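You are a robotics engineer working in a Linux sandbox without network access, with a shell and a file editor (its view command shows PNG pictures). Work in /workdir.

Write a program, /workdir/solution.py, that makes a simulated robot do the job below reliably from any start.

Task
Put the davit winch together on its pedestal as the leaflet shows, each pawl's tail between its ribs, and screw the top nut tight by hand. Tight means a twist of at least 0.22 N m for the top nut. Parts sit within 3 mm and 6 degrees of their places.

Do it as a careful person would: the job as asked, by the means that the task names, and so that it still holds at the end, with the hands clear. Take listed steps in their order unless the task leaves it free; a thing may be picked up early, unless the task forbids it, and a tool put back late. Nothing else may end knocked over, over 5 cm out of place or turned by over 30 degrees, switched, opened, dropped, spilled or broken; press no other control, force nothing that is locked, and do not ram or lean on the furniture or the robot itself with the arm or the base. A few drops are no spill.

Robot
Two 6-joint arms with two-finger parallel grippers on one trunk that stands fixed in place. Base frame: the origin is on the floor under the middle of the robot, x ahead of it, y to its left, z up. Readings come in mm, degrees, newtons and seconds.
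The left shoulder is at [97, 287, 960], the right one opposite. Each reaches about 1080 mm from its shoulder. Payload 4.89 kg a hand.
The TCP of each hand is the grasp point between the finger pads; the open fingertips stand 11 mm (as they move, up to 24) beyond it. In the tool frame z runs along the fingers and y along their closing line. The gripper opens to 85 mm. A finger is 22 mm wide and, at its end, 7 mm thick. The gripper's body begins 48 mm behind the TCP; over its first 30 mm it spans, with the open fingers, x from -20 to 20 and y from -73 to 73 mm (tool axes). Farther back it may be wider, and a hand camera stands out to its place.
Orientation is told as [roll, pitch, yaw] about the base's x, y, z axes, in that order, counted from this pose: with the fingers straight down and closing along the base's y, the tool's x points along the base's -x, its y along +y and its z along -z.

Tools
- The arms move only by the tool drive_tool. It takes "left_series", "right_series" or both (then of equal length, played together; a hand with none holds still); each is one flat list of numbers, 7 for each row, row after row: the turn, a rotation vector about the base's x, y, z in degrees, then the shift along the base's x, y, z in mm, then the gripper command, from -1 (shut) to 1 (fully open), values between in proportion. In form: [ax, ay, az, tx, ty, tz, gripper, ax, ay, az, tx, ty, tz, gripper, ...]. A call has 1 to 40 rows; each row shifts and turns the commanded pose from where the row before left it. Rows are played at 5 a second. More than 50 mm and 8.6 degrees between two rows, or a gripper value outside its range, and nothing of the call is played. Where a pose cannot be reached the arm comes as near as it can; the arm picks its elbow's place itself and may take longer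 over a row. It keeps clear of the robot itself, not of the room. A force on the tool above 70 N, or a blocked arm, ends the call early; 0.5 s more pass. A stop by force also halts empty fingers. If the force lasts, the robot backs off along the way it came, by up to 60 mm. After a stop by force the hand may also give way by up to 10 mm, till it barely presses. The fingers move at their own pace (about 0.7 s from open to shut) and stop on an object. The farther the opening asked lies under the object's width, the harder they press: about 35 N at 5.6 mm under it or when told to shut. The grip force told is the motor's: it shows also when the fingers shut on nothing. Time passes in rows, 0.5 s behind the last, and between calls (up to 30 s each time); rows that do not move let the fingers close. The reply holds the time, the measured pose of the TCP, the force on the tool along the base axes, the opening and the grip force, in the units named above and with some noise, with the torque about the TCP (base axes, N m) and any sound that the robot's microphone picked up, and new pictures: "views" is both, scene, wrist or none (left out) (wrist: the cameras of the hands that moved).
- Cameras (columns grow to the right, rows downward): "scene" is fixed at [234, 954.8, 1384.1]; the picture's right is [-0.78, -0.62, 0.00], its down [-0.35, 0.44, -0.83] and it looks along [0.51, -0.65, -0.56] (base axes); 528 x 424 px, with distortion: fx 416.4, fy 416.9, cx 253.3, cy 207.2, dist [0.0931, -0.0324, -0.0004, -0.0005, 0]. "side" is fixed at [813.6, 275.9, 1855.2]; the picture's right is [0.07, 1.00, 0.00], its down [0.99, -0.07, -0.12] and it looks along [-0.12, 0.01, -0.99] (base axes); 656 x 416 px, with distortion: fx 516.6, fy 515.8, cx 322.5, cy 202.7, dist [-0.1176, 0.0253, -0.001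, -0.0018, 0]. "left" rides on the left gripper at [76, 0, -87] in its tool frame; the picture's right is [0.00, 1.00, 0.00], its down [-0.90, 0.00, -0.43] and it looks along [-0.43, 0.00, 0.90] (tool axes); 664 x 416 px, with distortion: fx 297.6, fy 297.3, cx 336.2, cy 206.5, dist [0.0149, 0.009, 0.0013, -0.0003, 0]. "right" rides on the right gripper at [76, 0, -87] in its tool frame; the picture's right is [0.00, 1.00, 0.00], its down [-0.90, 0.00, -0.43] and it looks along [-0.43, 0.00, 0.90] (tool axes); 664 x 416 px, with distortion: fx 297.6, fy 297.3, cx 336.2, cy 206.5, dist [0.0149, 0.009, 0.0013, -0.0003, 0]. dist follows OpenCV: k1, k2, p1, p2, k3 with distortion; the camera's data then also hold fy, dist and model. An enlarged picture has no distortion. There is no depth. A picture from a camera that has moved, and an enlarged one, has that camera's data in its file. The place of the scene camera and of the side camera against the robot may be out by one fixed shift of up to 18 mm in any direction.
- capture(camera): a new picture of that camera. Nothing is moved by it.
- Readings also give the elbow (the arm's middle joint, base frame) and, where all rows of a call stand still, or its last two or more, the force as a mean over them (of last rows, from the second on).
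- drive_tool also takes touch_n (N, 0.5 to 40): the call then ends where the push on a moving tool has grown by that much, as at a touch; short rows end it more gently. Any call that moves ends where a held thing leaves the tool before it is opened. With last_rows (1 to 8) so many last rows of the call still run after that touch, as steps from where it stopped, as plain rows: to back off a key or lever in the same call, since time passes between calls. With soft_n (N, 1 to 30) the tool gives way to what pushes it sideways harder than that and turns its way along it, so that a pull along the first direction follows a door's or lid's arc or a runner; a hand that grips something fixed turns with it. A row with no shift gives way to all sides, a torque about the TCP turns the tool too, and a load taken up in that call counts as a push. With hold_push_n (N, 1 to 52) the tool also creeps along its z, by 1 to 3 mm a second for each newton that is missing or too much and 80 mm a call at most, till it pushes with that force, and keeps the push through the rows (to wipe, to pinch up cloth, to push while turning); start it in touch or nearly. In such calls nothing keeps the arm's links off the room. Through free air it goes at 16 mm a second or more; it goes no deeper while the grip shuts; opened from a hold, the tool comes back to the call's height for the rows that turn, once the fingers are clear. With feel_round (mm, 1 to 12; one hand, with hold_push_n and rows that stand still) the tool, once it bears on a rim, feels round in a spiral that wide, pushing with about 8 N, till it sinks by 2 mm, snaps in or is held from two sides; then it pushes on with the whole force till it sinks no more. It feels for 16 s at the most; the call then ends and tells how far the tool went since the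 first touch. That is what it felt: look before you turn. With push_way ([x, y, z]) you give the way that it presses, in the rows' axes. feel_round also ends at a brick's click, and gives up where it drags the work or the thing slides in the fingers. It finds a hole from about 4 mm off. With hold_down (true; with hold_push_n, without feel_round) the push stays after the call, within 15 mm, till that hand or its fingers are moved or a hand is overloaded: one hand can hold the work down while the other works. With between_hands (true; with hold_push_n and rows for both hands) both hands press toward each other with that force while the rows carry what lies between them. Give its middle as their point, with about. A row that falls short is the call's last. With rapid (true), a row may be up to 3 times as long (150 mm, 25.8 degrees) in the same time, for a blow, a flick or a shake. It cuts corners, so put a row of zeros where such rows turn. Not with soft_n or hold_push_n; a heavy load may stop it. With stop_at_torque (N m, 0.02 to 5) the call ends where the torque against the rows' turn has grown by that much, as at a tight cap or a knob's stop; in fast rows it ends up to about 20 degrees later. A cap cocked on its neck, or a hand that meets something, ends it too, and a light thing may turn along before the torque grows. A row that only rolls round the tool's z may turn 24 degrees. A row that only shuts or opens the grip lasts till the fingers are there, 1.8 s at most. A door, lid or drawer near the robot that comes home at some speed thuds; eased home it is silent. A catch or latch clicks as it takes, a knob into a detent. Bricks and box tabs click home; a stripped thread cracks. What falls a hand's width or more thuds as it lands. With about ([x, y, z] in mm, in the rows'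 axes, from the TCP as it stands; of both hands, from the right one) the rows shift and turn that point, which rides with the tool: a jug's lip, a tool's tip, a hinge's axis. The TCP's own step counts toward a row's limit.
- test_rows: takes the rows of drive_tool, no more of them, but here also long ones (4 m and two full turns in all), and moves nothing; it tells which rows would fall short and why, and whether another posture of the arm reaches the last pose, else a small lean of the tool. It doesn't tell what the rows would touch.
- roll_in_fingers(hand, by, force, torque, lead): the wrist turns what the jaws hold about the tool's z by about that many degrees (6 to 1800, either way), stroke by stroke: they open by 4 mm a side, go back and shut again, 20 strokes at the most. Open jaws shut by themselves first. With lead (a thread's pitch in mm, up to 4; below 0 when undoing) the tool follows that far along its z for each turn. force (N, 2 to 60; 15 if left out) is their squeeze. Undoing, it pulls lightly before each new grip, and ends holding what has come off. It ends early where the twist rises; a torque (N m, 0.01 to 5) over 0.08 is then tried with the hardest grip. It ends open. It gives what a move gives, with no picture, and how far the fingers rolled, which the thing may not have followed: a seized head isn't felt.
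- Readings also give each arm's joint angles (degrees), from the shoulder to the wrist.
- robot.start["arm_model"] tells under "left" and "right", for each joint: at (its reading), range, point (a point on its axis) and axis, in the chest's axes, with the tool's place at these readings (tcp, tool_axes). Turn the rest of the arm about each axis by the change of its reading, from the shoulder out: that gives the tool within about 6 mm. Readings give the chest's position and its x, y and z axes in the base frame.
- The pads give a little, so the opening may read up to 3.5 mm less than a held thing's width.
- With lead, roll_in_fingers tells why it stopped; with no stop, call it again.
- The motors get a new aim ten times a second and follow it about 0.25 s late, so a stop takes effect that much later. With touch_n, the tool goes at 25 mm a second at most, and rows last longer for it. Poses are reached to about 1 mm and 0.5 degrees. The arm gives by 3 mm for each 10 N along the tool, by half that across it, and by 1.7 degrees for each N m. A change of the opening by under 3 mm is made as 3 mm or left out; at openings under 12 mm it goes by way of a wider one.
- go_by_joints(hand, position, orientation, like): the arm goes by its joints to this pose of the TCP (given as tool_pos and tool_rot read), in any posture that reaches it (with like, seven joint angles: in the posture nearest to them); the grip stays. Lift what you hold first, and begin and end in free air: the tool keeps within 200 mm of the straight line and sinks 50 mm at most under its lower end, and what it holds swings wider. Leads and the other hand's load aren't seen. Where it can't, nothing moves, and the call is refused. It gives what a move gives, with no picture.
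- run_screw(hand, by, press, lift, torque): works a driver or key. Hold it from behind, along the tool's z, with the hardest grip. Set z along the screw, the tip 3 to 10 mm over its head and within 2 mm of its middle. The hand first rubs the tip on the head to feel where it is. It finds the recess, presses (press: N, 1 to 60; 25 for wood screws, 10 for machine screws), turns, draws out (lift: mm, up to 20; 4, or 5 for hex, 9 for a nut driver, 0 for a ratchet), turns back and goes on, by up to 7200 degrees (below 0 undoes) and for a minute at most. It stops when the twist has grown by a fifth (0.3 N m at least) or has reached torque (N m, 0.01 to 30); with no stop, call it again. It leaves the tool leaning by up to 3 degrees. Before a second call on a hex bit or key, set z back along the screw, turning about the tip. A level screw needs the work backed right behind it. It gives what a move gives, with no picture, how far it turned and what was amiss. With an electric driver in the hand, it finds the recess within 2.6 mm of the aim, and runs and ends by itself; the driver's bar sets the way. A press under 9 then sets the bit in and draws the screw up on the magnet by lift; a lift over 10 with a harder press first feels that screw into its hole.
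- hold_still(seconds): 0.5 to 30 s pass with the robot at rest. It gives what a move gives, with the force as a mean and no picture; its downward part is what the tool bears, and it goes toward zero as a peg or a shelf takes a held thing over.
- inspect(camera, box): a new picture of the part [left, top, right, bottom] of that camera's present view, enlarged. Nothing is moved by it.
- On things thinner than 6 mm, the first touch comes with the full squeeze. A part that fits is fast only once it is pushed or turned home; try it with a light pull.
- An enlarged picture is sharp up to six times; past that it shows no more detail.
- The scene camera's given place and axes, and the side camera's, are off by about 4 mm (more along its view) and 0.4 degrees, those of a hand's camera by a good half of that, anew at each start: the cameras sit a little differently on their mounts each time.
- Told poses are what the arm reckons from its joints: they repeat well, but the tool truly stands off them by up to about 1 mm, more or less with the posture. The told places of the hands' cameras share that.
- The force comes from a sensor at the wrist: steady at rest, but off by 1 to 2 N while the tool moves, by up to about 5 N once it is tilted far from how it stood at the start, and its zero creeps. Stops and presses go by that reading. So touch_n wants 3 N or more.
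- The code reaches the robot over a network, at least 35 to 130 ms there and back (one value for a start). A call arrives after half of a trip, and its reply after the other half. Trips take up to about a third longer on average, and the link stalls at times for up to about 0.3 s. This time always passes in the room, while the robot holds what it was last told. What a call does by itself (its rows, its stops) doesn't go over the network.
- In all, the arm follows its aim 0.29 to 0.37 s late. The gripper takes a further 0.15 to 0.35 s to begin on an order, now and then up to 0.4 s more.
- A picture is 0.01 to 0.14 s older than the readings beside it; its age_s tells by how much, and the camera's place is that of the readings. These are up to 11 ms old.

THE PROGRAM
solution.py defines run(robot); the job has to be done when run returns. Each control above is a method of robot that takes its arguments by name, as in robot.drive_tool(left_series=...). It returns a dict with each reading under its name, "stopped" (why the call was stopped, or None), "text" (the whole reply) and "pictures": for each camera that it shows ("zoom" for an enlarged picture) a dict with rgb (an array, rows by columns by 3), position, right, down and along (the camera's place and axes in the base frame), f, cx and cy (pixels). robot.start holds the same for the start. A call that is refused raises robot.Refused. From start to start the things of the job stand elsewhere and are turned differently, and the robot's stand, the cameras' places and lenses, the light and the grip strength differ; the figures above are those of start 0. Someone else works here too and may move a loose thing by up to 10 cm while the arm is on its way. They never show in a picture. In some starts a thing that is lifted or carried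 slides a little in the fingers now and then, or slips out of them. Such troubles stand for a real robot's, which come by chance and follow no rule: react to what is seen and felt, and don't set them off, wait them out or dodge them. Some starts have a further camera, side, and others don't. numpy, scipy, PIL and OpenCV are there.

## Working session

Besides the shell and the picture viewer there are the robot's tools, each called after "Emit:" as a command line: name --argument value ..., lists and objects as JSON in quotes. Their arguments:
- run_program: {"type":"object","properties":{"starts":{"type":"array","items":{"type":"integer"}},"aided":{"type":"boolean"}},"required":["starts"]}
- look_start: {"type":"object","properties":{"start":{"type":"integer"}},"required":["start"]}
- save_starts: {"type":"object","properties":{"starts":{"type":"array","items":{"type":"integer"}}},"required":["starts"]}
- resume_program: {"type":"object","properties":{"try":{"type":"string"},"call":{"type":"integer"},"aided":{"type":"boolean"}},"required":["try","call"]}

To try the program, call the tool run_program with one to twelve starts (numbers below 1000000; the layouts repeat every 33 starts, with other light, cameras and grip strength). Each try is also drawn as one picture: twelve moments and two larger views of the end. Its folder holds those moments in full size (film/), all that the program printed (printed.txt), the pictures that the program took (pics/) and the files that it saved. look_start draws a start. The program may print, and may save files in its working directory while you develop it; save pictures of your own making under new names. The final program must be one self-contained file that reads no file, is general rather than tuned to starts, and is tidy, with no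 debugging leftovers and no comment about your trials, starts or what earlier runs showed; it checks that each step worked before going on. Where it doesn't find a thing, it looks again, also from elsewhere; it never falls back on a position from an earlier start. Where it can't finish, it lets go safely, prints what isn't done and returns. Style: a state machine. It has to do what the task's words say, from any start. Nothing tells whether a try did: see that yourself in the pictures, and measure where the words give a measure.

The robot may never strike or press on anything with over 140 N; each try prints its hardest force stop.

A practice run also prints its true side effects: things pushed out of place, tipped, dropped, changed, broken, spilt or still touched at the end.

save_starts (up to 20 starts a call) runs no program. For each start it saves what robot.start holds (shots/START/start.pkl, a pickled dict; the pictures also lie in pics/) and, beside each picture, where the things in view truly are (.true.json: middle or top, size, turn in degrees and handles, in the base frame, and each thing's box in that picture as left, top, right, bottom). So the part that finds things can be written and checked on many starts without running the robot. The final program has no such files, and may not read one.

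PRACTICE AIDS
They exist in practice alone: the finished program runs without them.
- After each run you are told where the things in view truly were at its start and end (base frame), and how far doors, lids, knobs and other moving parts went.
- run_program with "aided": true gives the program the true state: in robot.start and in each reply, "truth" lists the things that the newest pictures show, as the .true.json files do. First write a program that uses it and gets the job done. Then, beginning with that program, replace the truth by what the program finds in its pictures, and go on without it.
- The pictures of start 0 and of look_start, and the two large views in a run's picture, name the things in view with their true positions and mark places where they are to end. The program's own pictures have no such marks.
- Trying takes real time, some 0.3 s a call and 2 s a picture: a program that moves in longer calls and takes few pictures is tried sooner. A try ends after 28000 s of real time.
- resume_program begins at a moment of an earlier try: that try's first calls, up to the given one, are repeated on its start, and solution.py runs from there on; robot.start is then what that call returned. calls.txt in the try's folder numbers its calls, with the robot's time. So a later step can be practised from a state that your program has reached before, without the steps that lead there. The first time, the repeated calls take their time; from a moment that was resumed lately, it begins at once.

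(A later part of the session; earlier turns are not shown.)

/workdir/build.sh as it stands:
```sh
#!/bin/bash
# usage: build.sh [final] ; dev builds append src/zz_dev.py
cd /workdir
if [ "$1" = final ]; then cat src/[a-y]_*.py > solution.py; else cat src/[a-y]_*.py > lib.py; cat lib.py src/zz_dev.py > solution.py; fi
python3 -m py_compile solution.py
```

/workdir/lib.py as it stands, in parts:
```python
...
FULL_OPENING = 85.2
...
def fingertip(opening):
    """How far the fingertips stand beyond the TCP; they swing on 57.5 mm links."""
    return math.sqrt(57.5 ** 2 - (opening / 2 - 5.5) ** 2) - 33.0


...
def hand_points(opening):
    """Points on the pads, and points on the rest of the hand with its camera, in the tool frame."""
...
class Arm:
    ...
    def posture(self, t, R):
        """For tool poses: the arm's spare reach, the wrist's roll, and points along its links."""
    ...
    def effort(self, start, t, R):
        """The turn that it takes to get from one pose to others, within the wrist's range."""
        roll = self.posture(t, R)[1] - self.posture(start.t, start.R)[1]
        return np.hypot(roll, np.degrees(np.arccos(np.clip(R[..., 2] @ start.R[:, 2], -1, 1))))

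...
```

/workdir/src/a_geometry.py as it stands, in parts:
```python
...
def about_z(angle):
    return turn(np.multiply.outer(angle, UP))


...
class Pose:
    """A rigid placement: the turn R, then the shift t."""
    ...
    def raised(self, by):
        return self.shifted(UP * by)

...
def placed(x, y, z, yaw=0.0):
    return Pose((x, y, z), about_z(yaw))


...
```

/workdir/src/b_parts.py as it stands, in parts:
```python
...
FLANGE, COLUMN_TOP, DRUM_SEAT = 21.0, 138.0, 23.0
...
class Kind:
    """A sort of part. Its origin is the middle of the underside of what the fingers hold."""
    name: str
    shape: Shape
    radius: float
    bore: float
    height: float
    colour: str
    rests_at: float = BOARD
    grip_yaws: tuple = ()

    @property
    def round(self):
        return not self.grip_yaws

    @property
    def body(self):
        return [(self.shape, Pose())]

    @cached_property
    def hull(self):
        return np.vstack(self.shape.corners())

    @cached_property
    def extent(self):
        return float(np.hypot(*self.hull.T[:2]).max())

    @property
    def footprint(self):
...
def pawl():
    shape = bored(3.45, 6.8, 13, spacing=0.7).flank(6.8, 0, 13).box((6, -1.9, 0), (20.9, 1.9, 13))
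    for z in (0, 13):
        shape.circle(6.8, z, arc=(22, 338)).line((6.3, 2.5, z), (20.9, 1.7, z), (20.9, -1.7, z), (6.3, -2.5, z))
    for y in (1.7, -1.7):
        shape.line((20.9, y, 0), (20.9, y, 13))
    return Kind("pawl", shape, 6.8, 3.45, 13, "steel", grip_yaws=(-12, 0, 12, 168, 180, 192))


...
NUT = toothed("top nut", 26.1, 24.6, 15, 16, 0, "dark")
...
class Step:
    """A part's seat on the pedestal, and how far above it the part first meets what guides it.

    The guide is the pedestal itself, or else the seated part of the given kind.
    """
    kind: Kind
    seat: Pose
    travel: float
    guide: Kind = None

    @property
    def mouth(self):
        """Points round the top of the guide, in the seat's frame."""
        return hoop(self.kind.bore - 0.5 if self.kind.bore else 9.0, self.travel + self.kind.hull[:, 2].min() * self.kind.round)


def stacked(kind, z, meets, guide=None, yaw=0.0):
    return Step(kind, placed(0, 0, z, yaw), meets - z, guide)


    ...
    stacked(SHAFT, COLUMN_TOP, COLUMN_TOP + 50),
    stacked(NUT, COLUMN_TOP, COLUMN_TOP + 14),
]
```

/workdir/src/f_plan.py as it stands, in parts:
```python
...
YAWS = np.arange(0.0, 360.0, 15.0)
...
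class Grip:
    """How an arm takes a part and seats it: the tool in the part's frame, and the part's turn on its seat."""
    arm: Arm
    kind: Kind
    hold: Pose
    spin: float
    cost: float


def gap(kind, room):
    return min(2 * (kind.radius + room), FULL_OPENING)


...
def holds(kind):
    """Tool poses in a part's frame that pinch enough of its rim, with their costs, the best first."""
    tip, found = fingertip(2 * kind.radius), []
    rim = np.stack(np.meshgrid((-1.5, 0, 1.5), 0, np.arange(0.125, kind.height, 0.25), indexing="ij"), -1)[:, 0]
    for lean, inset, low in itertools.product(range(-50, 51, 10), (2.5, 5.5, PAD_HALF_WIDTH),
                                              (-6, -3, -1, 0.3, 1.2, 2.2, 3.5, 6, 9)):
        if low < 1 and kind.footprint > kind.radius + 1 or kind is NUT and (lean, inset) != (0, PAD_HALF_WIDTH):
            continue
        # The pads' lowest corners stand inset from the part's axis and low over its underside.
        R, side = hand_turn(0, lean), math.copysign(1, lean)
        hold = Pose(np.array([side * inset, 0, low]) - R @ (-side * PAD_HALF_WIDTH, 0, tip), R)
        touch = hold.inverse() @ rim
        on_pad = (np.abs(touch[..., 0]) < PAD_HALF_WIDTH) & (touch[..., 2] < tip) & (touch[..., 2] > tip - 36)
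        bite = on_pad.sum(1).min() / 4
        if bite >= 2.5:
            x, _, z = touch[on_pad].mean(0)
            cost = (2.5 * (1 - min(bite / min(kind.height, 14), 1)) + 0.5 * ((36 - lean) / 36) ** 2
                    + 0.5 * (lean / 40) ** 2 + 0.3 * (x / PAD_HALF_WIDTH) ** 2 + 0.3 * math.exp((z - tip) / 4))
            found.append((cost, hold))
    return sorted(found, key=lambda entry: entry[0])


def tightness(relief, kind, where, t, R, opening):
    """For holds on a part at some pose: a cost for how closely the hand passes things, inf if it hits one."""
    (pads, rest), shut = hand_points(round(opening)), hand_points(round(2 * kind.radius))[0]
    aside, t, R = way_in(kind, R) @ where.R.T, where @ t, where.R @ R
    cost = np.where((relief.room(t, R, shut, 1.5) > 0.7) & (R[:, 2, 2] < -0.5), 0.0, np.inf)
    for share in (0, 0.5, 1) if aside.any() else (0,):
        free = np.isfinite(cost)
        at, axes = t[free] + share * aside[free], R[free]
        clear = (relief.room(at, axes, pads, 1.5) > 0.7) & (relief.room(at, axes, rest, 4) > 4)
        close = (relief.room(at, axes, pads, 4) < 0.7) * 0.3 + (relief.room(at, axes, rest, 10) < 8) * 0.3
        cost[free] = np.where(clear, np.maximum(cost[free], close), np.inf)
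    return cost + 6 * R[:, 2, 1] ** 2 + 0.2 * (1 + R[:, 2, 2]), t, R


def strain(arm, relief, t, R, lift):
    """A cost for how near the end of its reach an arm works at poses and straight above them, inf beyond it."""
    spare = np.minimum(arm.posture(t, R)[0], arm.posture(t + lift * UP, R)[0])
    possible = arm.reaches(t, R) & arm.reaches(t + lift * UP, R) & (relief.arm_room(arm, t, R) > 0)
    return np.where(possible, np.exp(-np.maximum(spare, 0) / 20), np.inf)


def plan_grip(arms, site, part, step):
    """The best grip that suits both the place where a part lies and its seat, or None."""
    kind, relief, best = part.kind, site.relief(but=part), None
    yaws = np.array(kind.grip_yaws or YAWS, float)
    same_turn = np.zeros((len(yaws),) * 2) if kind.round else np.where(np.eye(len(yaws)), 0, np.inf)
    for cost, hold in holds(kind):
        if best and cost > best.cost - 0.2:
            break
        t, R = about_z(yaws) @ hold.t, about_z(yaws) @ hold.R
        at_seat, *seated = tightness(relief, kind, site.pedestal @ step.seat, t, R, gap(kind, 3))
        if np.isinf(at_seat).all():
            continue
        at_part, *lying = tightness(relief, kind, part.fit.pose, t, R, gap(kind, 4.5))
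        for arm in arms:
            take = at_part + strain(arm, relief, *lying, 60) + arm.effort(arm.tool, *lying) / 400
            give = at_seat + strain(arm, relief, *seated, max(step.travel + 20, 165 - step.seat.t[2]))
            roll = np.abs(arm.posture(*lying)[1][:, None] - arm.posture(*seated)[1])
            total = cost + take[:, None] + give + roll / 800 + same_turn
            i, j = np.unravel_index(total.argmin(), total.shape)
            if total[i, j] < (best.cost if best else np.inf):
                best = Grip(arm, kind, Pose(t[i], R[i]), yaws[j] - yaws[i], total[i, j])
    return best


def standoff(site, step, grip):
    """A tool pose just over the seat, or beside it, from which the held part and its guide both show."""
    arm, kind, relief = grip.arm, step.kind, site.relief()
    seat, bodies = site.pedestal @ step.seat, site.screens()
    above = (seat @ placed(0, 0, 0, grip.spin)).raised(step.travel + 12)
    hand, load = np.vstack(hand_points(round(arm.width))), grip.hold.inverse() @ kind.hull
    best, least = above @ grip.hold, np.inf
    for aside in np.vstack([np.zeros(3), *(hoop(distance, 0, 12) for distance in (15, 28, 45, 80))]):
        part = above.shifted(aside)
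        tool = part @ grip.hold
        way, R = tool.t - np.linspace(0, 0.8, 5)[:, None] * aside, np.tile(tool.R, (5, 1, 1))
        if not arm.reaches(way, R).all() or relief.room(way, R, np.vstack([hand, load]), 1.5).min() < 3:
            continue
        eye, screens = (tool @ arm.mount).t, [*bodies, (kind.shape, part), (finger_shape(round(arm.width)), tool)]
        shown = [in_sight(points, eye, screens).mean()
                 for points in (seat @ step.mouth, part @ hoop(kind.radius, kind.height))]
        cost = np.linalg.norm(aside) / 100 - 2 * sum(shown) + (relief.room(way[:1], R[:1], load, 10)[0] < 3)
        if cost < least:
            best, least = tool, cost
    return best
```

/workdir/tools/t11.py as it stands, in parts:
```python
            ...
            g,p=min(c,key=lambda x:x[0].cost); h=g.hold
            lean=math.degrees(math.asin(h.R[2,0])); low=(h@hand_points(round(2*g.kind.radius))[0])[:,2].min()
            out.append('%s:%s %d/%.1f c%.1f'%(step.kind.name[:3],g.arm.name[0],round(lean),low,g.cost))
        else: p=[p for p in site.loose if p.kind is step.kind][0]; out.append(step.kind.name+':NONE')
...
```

View /workdir/start0/pics/000_scene.png

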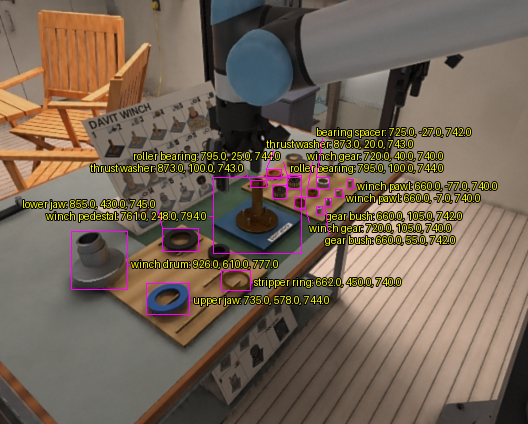

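View /workdir/v/leaf.png

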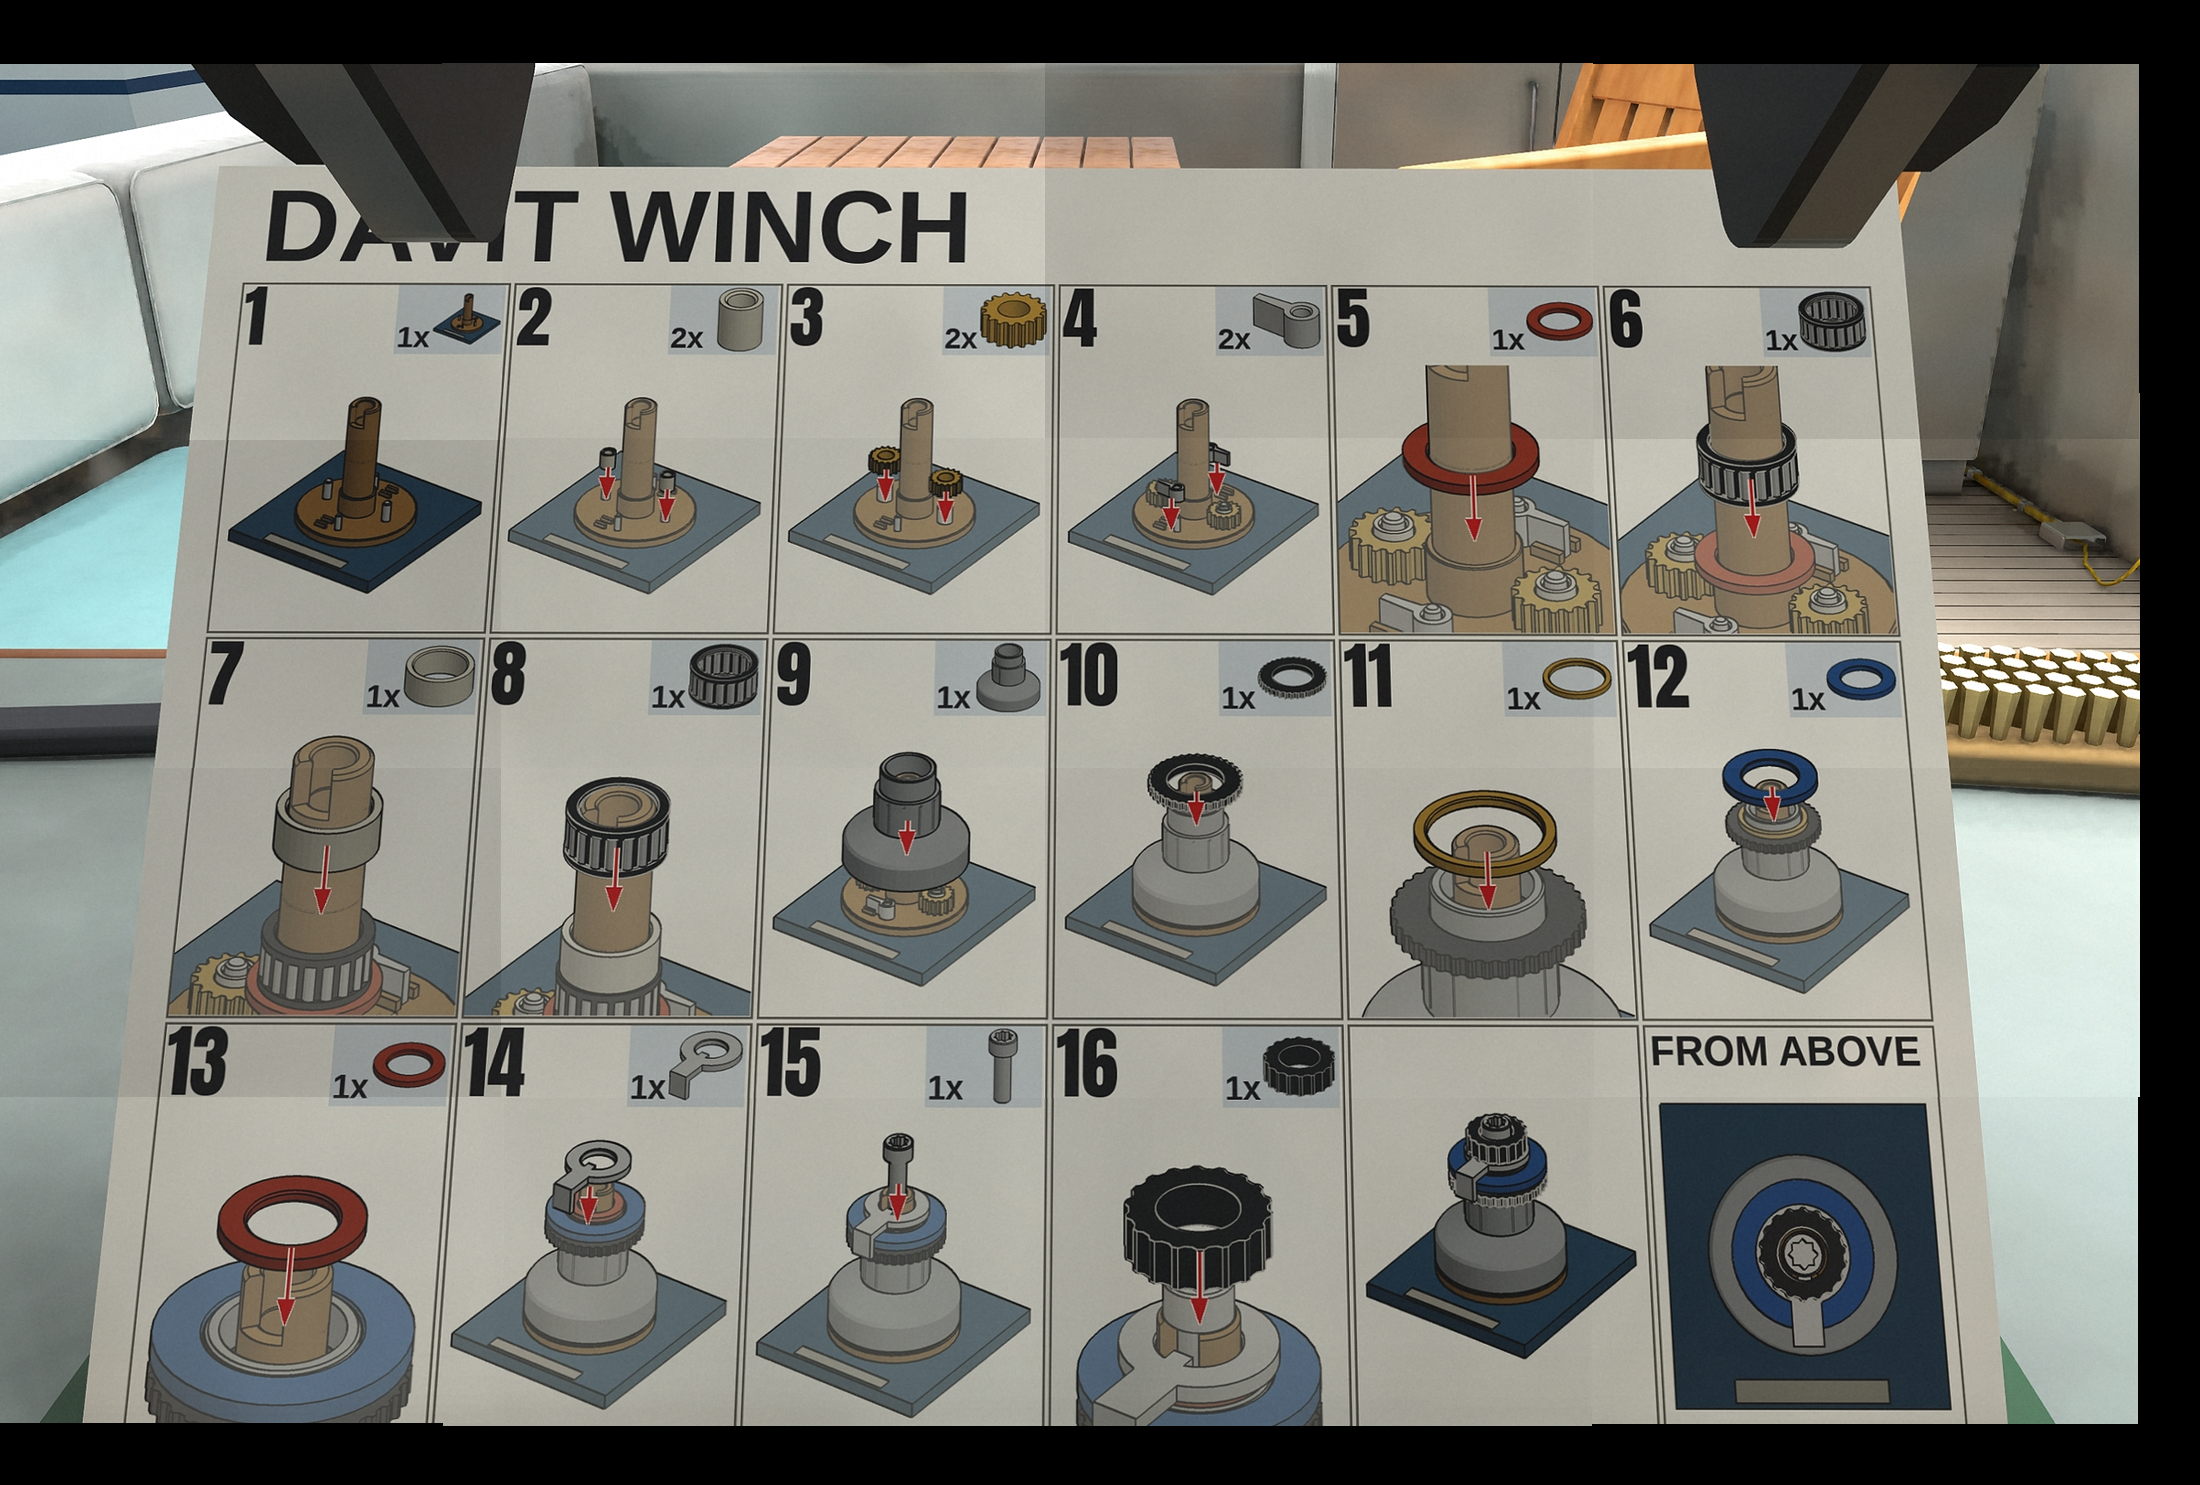

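```bash
cd /workdir && python3 - <<'EOF'
import re
p='src/b_parts.py'; s=open(p).read()
s=s.replace('''    """A sort of part. Its origin is the middle of the underside of what the fingers hold."""''','''    """A sort of part. Its origin is on its axis, at the underside of what the fingers hold.

    One that isn't round is pinched only at the given yaws, and end to end if it has a length.
    """''')
s=s.replace('''    grip_yaws: tuple = ()

''','''    grip_yaws: tuple = ()
    length: float = 0.0

    @property
    def width(self):
        return self.length or 2 * self.radius

    @property
    def middle(self):
        return np.array([self.width / 2 - self.radius, 0.0, 0.0])

''')
s=s.replace('grip_yaws=(-12, 0, 12, 168, 180, 192))','grip_yaws=(90, 270), length=27.7)')
s=s.replace('''    guide: Kind = None

''','''    guide: Kind = None
    thread: float = 0.0

''')
s=s.replace('''    stacked(NUT, COLUMN_TOP, COLUMN_TOP + 14),''','''    Step(NUT, placed(0, 0, 126), 26, thread=12),''')
open(p,'w').write(s)
p='src/f_plan.py'; s=open(p).read()
s=s.replace('''    """How an arm takes a part and seats it: the tool in the part's frame, and the part's turn on its seat."""
    arm: Arm
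    kind: Kind
    hold: Pose
    spin: float
    cost: float
''','''    """How an arm takes a part and seats it.

    hold is the tool's pose in the part's frame, spin the part's turn on its seat, and drop how
    far above the seat the fingers have to let go.
    """
    arm: Arm
    hold: Pose
    spin: float
    drop: float
    cost: float
''')
s=s.replace('return min(2 * (kind.radius + room), FULL_OPENING)','return min(kind.width + 2 * room, FULL_OPENING)')
s=s.replace('fingertip(2 * kind.radius)','fingertip(kind.width)').replace('hand_points(round(2 * kind.radius))','hand_points(round(kind.width))')
a=s.index('def plan_grip'); b=s.index('def standoff')
s=s[:a]+'''def seating(relief, seat, kind, t, R):
    """For holds on a part at its seat: their costs, the tool's poses, and the drop that they need."""
    for drop in (0.0, 2.0, 4.0) if kind.round and kind is not NUT else (0.0,):
        cost, *poses = tightness(relief, kind, seat.raised(drop), t, R, gap(kind, 3))
        if np.isfinite(cost).any():
            break
    return cost + 0.15 * drop, poses, drop


def plan_grip(arms, site, part, step):
    """The best grip that suits both the place where a part lies and its seat, or None."""
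    kind, relief, best = part.kind, site.relief(but=part), None
    yaws = np.array(kind.grip_yaws or YAWS, float)
    same_turn = np.zeros((len(yaws),) * 2) if kind.round else np.where(np.eye(len(yaws)), 0, np.inf)
    for cost, hold in holds(kind):
        if best and cost > best.cost - 0.2:
            break
        t, R = about_z(yaws) @ hold.t + kind.middle, about_z(yaws) @ hold.R
        at_part, *lying = tightness(relief, kind, part.fit.pose, t, R, gap(kind, 4.5))
        if np.isinf(at_part).all():
            continue
        at_seat, seated, drop = seating(relief, site.pedestal @ step.seat, kind, t, R)
        for arm in arms:
            take = at_part + strain(arm, relief, *lying, 60) + arm.effort(arm.tool, *lying) / 400
            give = at_seat + strain(arm, relief, *seated, step.lift)
            roll = np.abs(arm.posture(*lying)[1][:, None] - arm.posture(*seated)[1])
            total = cost + take[:, None] + give + roll / 800 + same_turn
            i, j = np.unravel_index(total.argmin(), total.shape)
            if total[i, j] < (best.cost if best else np.inf):
                best = Grip(arm, Pose(t[i], R[i]), yaws[j] - yaws[i], drop, total[i, j])
    return best


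'''+s[b:]
open(p,'w').write(s)
p='src/b_parts.py'; s=open(p).read()
s=s.replace('''    @property
    def mouth(self):''','''    @property
    def lift(self):
        """How high over its seat the part is brought in."""
        return max(self.travel + 20, COLUMN_TOP + 27 - self.seat.t[2])

    @property
    def mouth(self):''')
open(p,'w').write(s)
p='tools/t11.py'; s=open(p).read()
s=s.replace('round(2*g.kind.radius)','round(step.kind.width)').replace("'%s:%s %d/%.1f c%.1f'%(step.kind.name[:3],g.arm.name[0],round(lean),low,g.cost)","'%s:%s %d/%.1f%s c%.1f'%(step.kind.name[:3],g.arm.name[0],round(lean),low,'d%d'%g.drop if g.drop else '',g.cost)")
open(p,'w').write(s)
EOF
./build.sh && cd tools && (python3 t11.py 0 7 12 20 28 > /tmp/a.txt & python3 t11.py 22 1 2 3 4 > /tmp/b.txt; wait; cat /tmp/a.txt /tmp/b.txt)
```

```text
0 5s bus:l 20/1.2 c0.8 | bus:l 20/1.2 c0.8 | gea:l 20/2.2 c1.3 | gea:l 20/2.2 c1.3 | paw:r 20/6.0 c2.5 | paw:l 20/6.0 c2.2 | was:r 40/-6.0 c1.1 | bea:l 30/1.2 c0.9 | spa:l 30/1.2 c1.6 | bea:l 20/1.2 c0.8 | dru:l 20/1.2 c0.6 | low:l 10/-3.0 c0.6 | str:l 10/-1.0d2 c0.9 | upp:l 20/-3.0 c0.5 | was:l 0/0.3 c1.0 | fee:l 20/-3.0 c1.0 | sha:l 0/-1.0d2 c0.9 | top:l 0/1.2 c0.6
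7 6s bus:l 20/1.2 c1.4 | bus:r 20/1.2 c0.8 | gea:l 30/0.3 c1.4 | gea:r 20/2.2 c1.4 | paw:r 20/6.0 c2.2 | paw:r 0/6.0 c3.0 | was:r 40/-6.0 c1.1 | bea:r 30/1.2 c0.9 | spa:r 30/1.2 c1.6 | bea:r 20/1.2 c0.8 | dru:l 30/1.2 c0.7 | low:l 20/-6.0 c1.1 | str:r 0/-1.0d2 c1.0 | upp:r 20/-3.0 c0.8 | was:r 0/0.3 c1.1 | fee:r 0/-3.0 c0.7 | sha:r 10/-1.0d2 c0.9 | top:r 0/1.2 c0.8
12 5s bus:l 20/1.2 c0.9 | bus:r 20/1.2 c1.3 | gea:l 30/0.3 c1.3 | gea:r 30/1.2 c1.6 | paw:r 20/3.5 c2.2 | paw:l 0/6.0 c2.8 | was:r 40/-6.0 c1.1 | bea:l 30/1.2 c1.0 | spa:r 30/1.2 c1.7 | bea:r 20/1.2 c1.0 | dru:l 20/1.2 c0.6 | low:l 10/-3.0 c0.7 | str:l 0/-1.0d2 c1.0 | upp:l 20/-3.0 c0.6 | was:r 30/-3.0d4 c1.7 | fee:r 20/-3.0 c0.9 | sha:r 20/-1.0d2 c1.2 | top:l 0/1.2 c0.7
20 4s bus:r 20/1.2 c0.7 | bus:r 20/1.2 c0.9 | gea:r 20/1.2 c1.3 | gea:r 20/2.2 c1.4 | paw:r 20/3.5 c2.2 | paw:r 20/3.5 c2.1 | was:r 40/-6.0 c1.0 | bea:r 30/1.2 c0.8 | spa:r 30/1.2 c1.4 | bea:r 20/1.2 c0.7 | dru:r 30/1.2 c0.8 | low:r 10/-3.0 c0.4 | str:r 0/1.2 c1.3 | upp:r 10/-3.0 c0.5 | was:r 10/-1.0d2 c1.0 | fee:r 20/-3.0 c0.5 | sha:r 10/-1.0d2 c0.8 | top:r 0/1.2 c0.6
28 5s bus:l 20/1.2 c0.9 | bus:l 20/1.2 c0.8 | gea:l 20/2.2 c1.4 | gea:l 20/2.2 c1.4 | paw:l 20/6.0 c2.5 | paw:l 0/6.0 c2.6 | was:l 40/-6.0 c1.1 | bea:l 30/1.2 c0.9 | spa:l 30/1.2 c1.6 | bea:l 20/1.2 c0.8 | dru:l 20/1.2 c0.4 | low:l 10/-3.0 c0.5 | str:l 10/-1.0d2 c0.9 | upp:l 10/1.2 c1.4 | was:l 0/0.3 c1.0 | fee:l 30/-3.0 c1.1 | sha:l 20/-1.0d2 c1.2 | top:l 0/1.2 c0.6
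22 4s bus:r 20/1.2 c0.8 | bus:r 20/1.2 c1.0 | gea:r 30/1.2 c1.3 | gea:r 20/2.2 c1.5 | paw:r 20/6.0 c2.4 | paw:r 20/6.0 c2.2 | was:r 40/-6.0 c1.1 | bea:r 30/1.2 c0.8 | spa:r 30/1.2 c1.5 | bea:r 20/1.2 c0.7 | dru:r 20/1.2 c0.4 | low:r 10/-3.0 c0.5 | str:r 10/-1.0d2 c0.9 | upp:r 20/-3.0 c0.6 | was:r 0/0.3 c1.1 | fee:r 20/-3.0 c0.6 | sha:r 10/-1.0d2 c0.8 | top:r 0/1.2 c0.6
1 5s bus:l 20/1.2 c0.8 | bus:l 20/1.2 c0.8 | gea:l 20/2.2 c1.4 | gea:r 20/2.2 c1.4 | paw:r 20/3.5 c2.2 | paw:l 0/6.0 c2.2 | was:r 40/-6.0 c1.0 | bea:r 30/1.2 c0.9 | spa:l 30/1.2 c1.6 | bea:l 20/1.2 c0.8 | dru:l 20/1.2 c0.6 | low:l 10/-3.0 c0.6 | str:l 10/-1.0d2 c0.9 | upp:l 20/-3.0 c0.5 | was:l 20/-3.0d4 c1.4 | fee:r 20/-3.0 c0.9 | sha:r 20/-1.0d2 c1.0 | top:l 0/1.2 c0.6
2 5s bus:l 20/1.2 c0.9 | bus:l 20/1.2 c0.8 | gea:l 30/0.3 c1.2 | gea:l 20/2.2 c1.4 | paw:r 20/6.0 c2.4 | paw:l 0/6.0 c2.6 | was:l 40/-6.0 c1.2 | bea:l 30/1.2 c1.0 | spa:l 30/1.2 c1.7 | bea:l 20/1.2 c0.9 | dru:l 20/1.2 c0.6 | low:l 10/-3.0 c0.6 | str:l 10/-1.0d2 c0.9 | upp:l 20/-3.0 c0.5 | was:l 20/-3.0d4 c1.5 | fee:r 30/-3.0 c1.2 | sha:l 20/-1.0d2 c1.2 | top:l 0/1.2 c0.6
3 5s bus:l 20/1.2 c0.9 | bus:r 20/1.2 c0.8 | gea:l 20/2.2 c1.4 | gea:r 20/2.2 c1.4 | paw:r 20/3.5 c2.2 | paw:l 0/6.0 c2.8 | was:r 40/-6.0 c1.0 | bea:r 30/1.2 c0.9 | spa:r 30/1.2 c1.6 | bea:r 20/1.2 c0.9 | dru:l 20/1.2 c0.5 | low:l 10/-6.0 c0.6 | str:l 0/-1.0d2 c1.0 | upp:l 20/-3.0 c0.6 | was:r 0/0.3 c1.3 | fee:r 20/-3.0 c0.8 | sha:r 20/-1.0d2 c1.0 | top:l 0/1.2 c0.6
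4 5s bus:l 20/1.2 c0.9 | bus:r 20/1.2 c0.8 | gea:l 30/1.2 c1.5 | gea:r 20/2.2 c1.4 | paw:r 20/3.5 c2.2 | paw:r 0/6.0 c2.7 | was:r 40/-6.0 c1.2 | bea:r 30/1.2 c0.9 | spa:r 30/1.2 c1.7 | bea:r 20/1.2 c0.9 | dru:l 20/1.2 c0.6 | low:l 0/0.3 c0.9 | str:l 10/-1.0d2 c1.1 | upp:l 20/-3.0 c0.6 | was:r 0/0.3 c1.1 | fee:r 0/-3.0 c0.8 | sha:r 10/-1.0d2 c1.0 | top:l 0/1.2 c0.7
```

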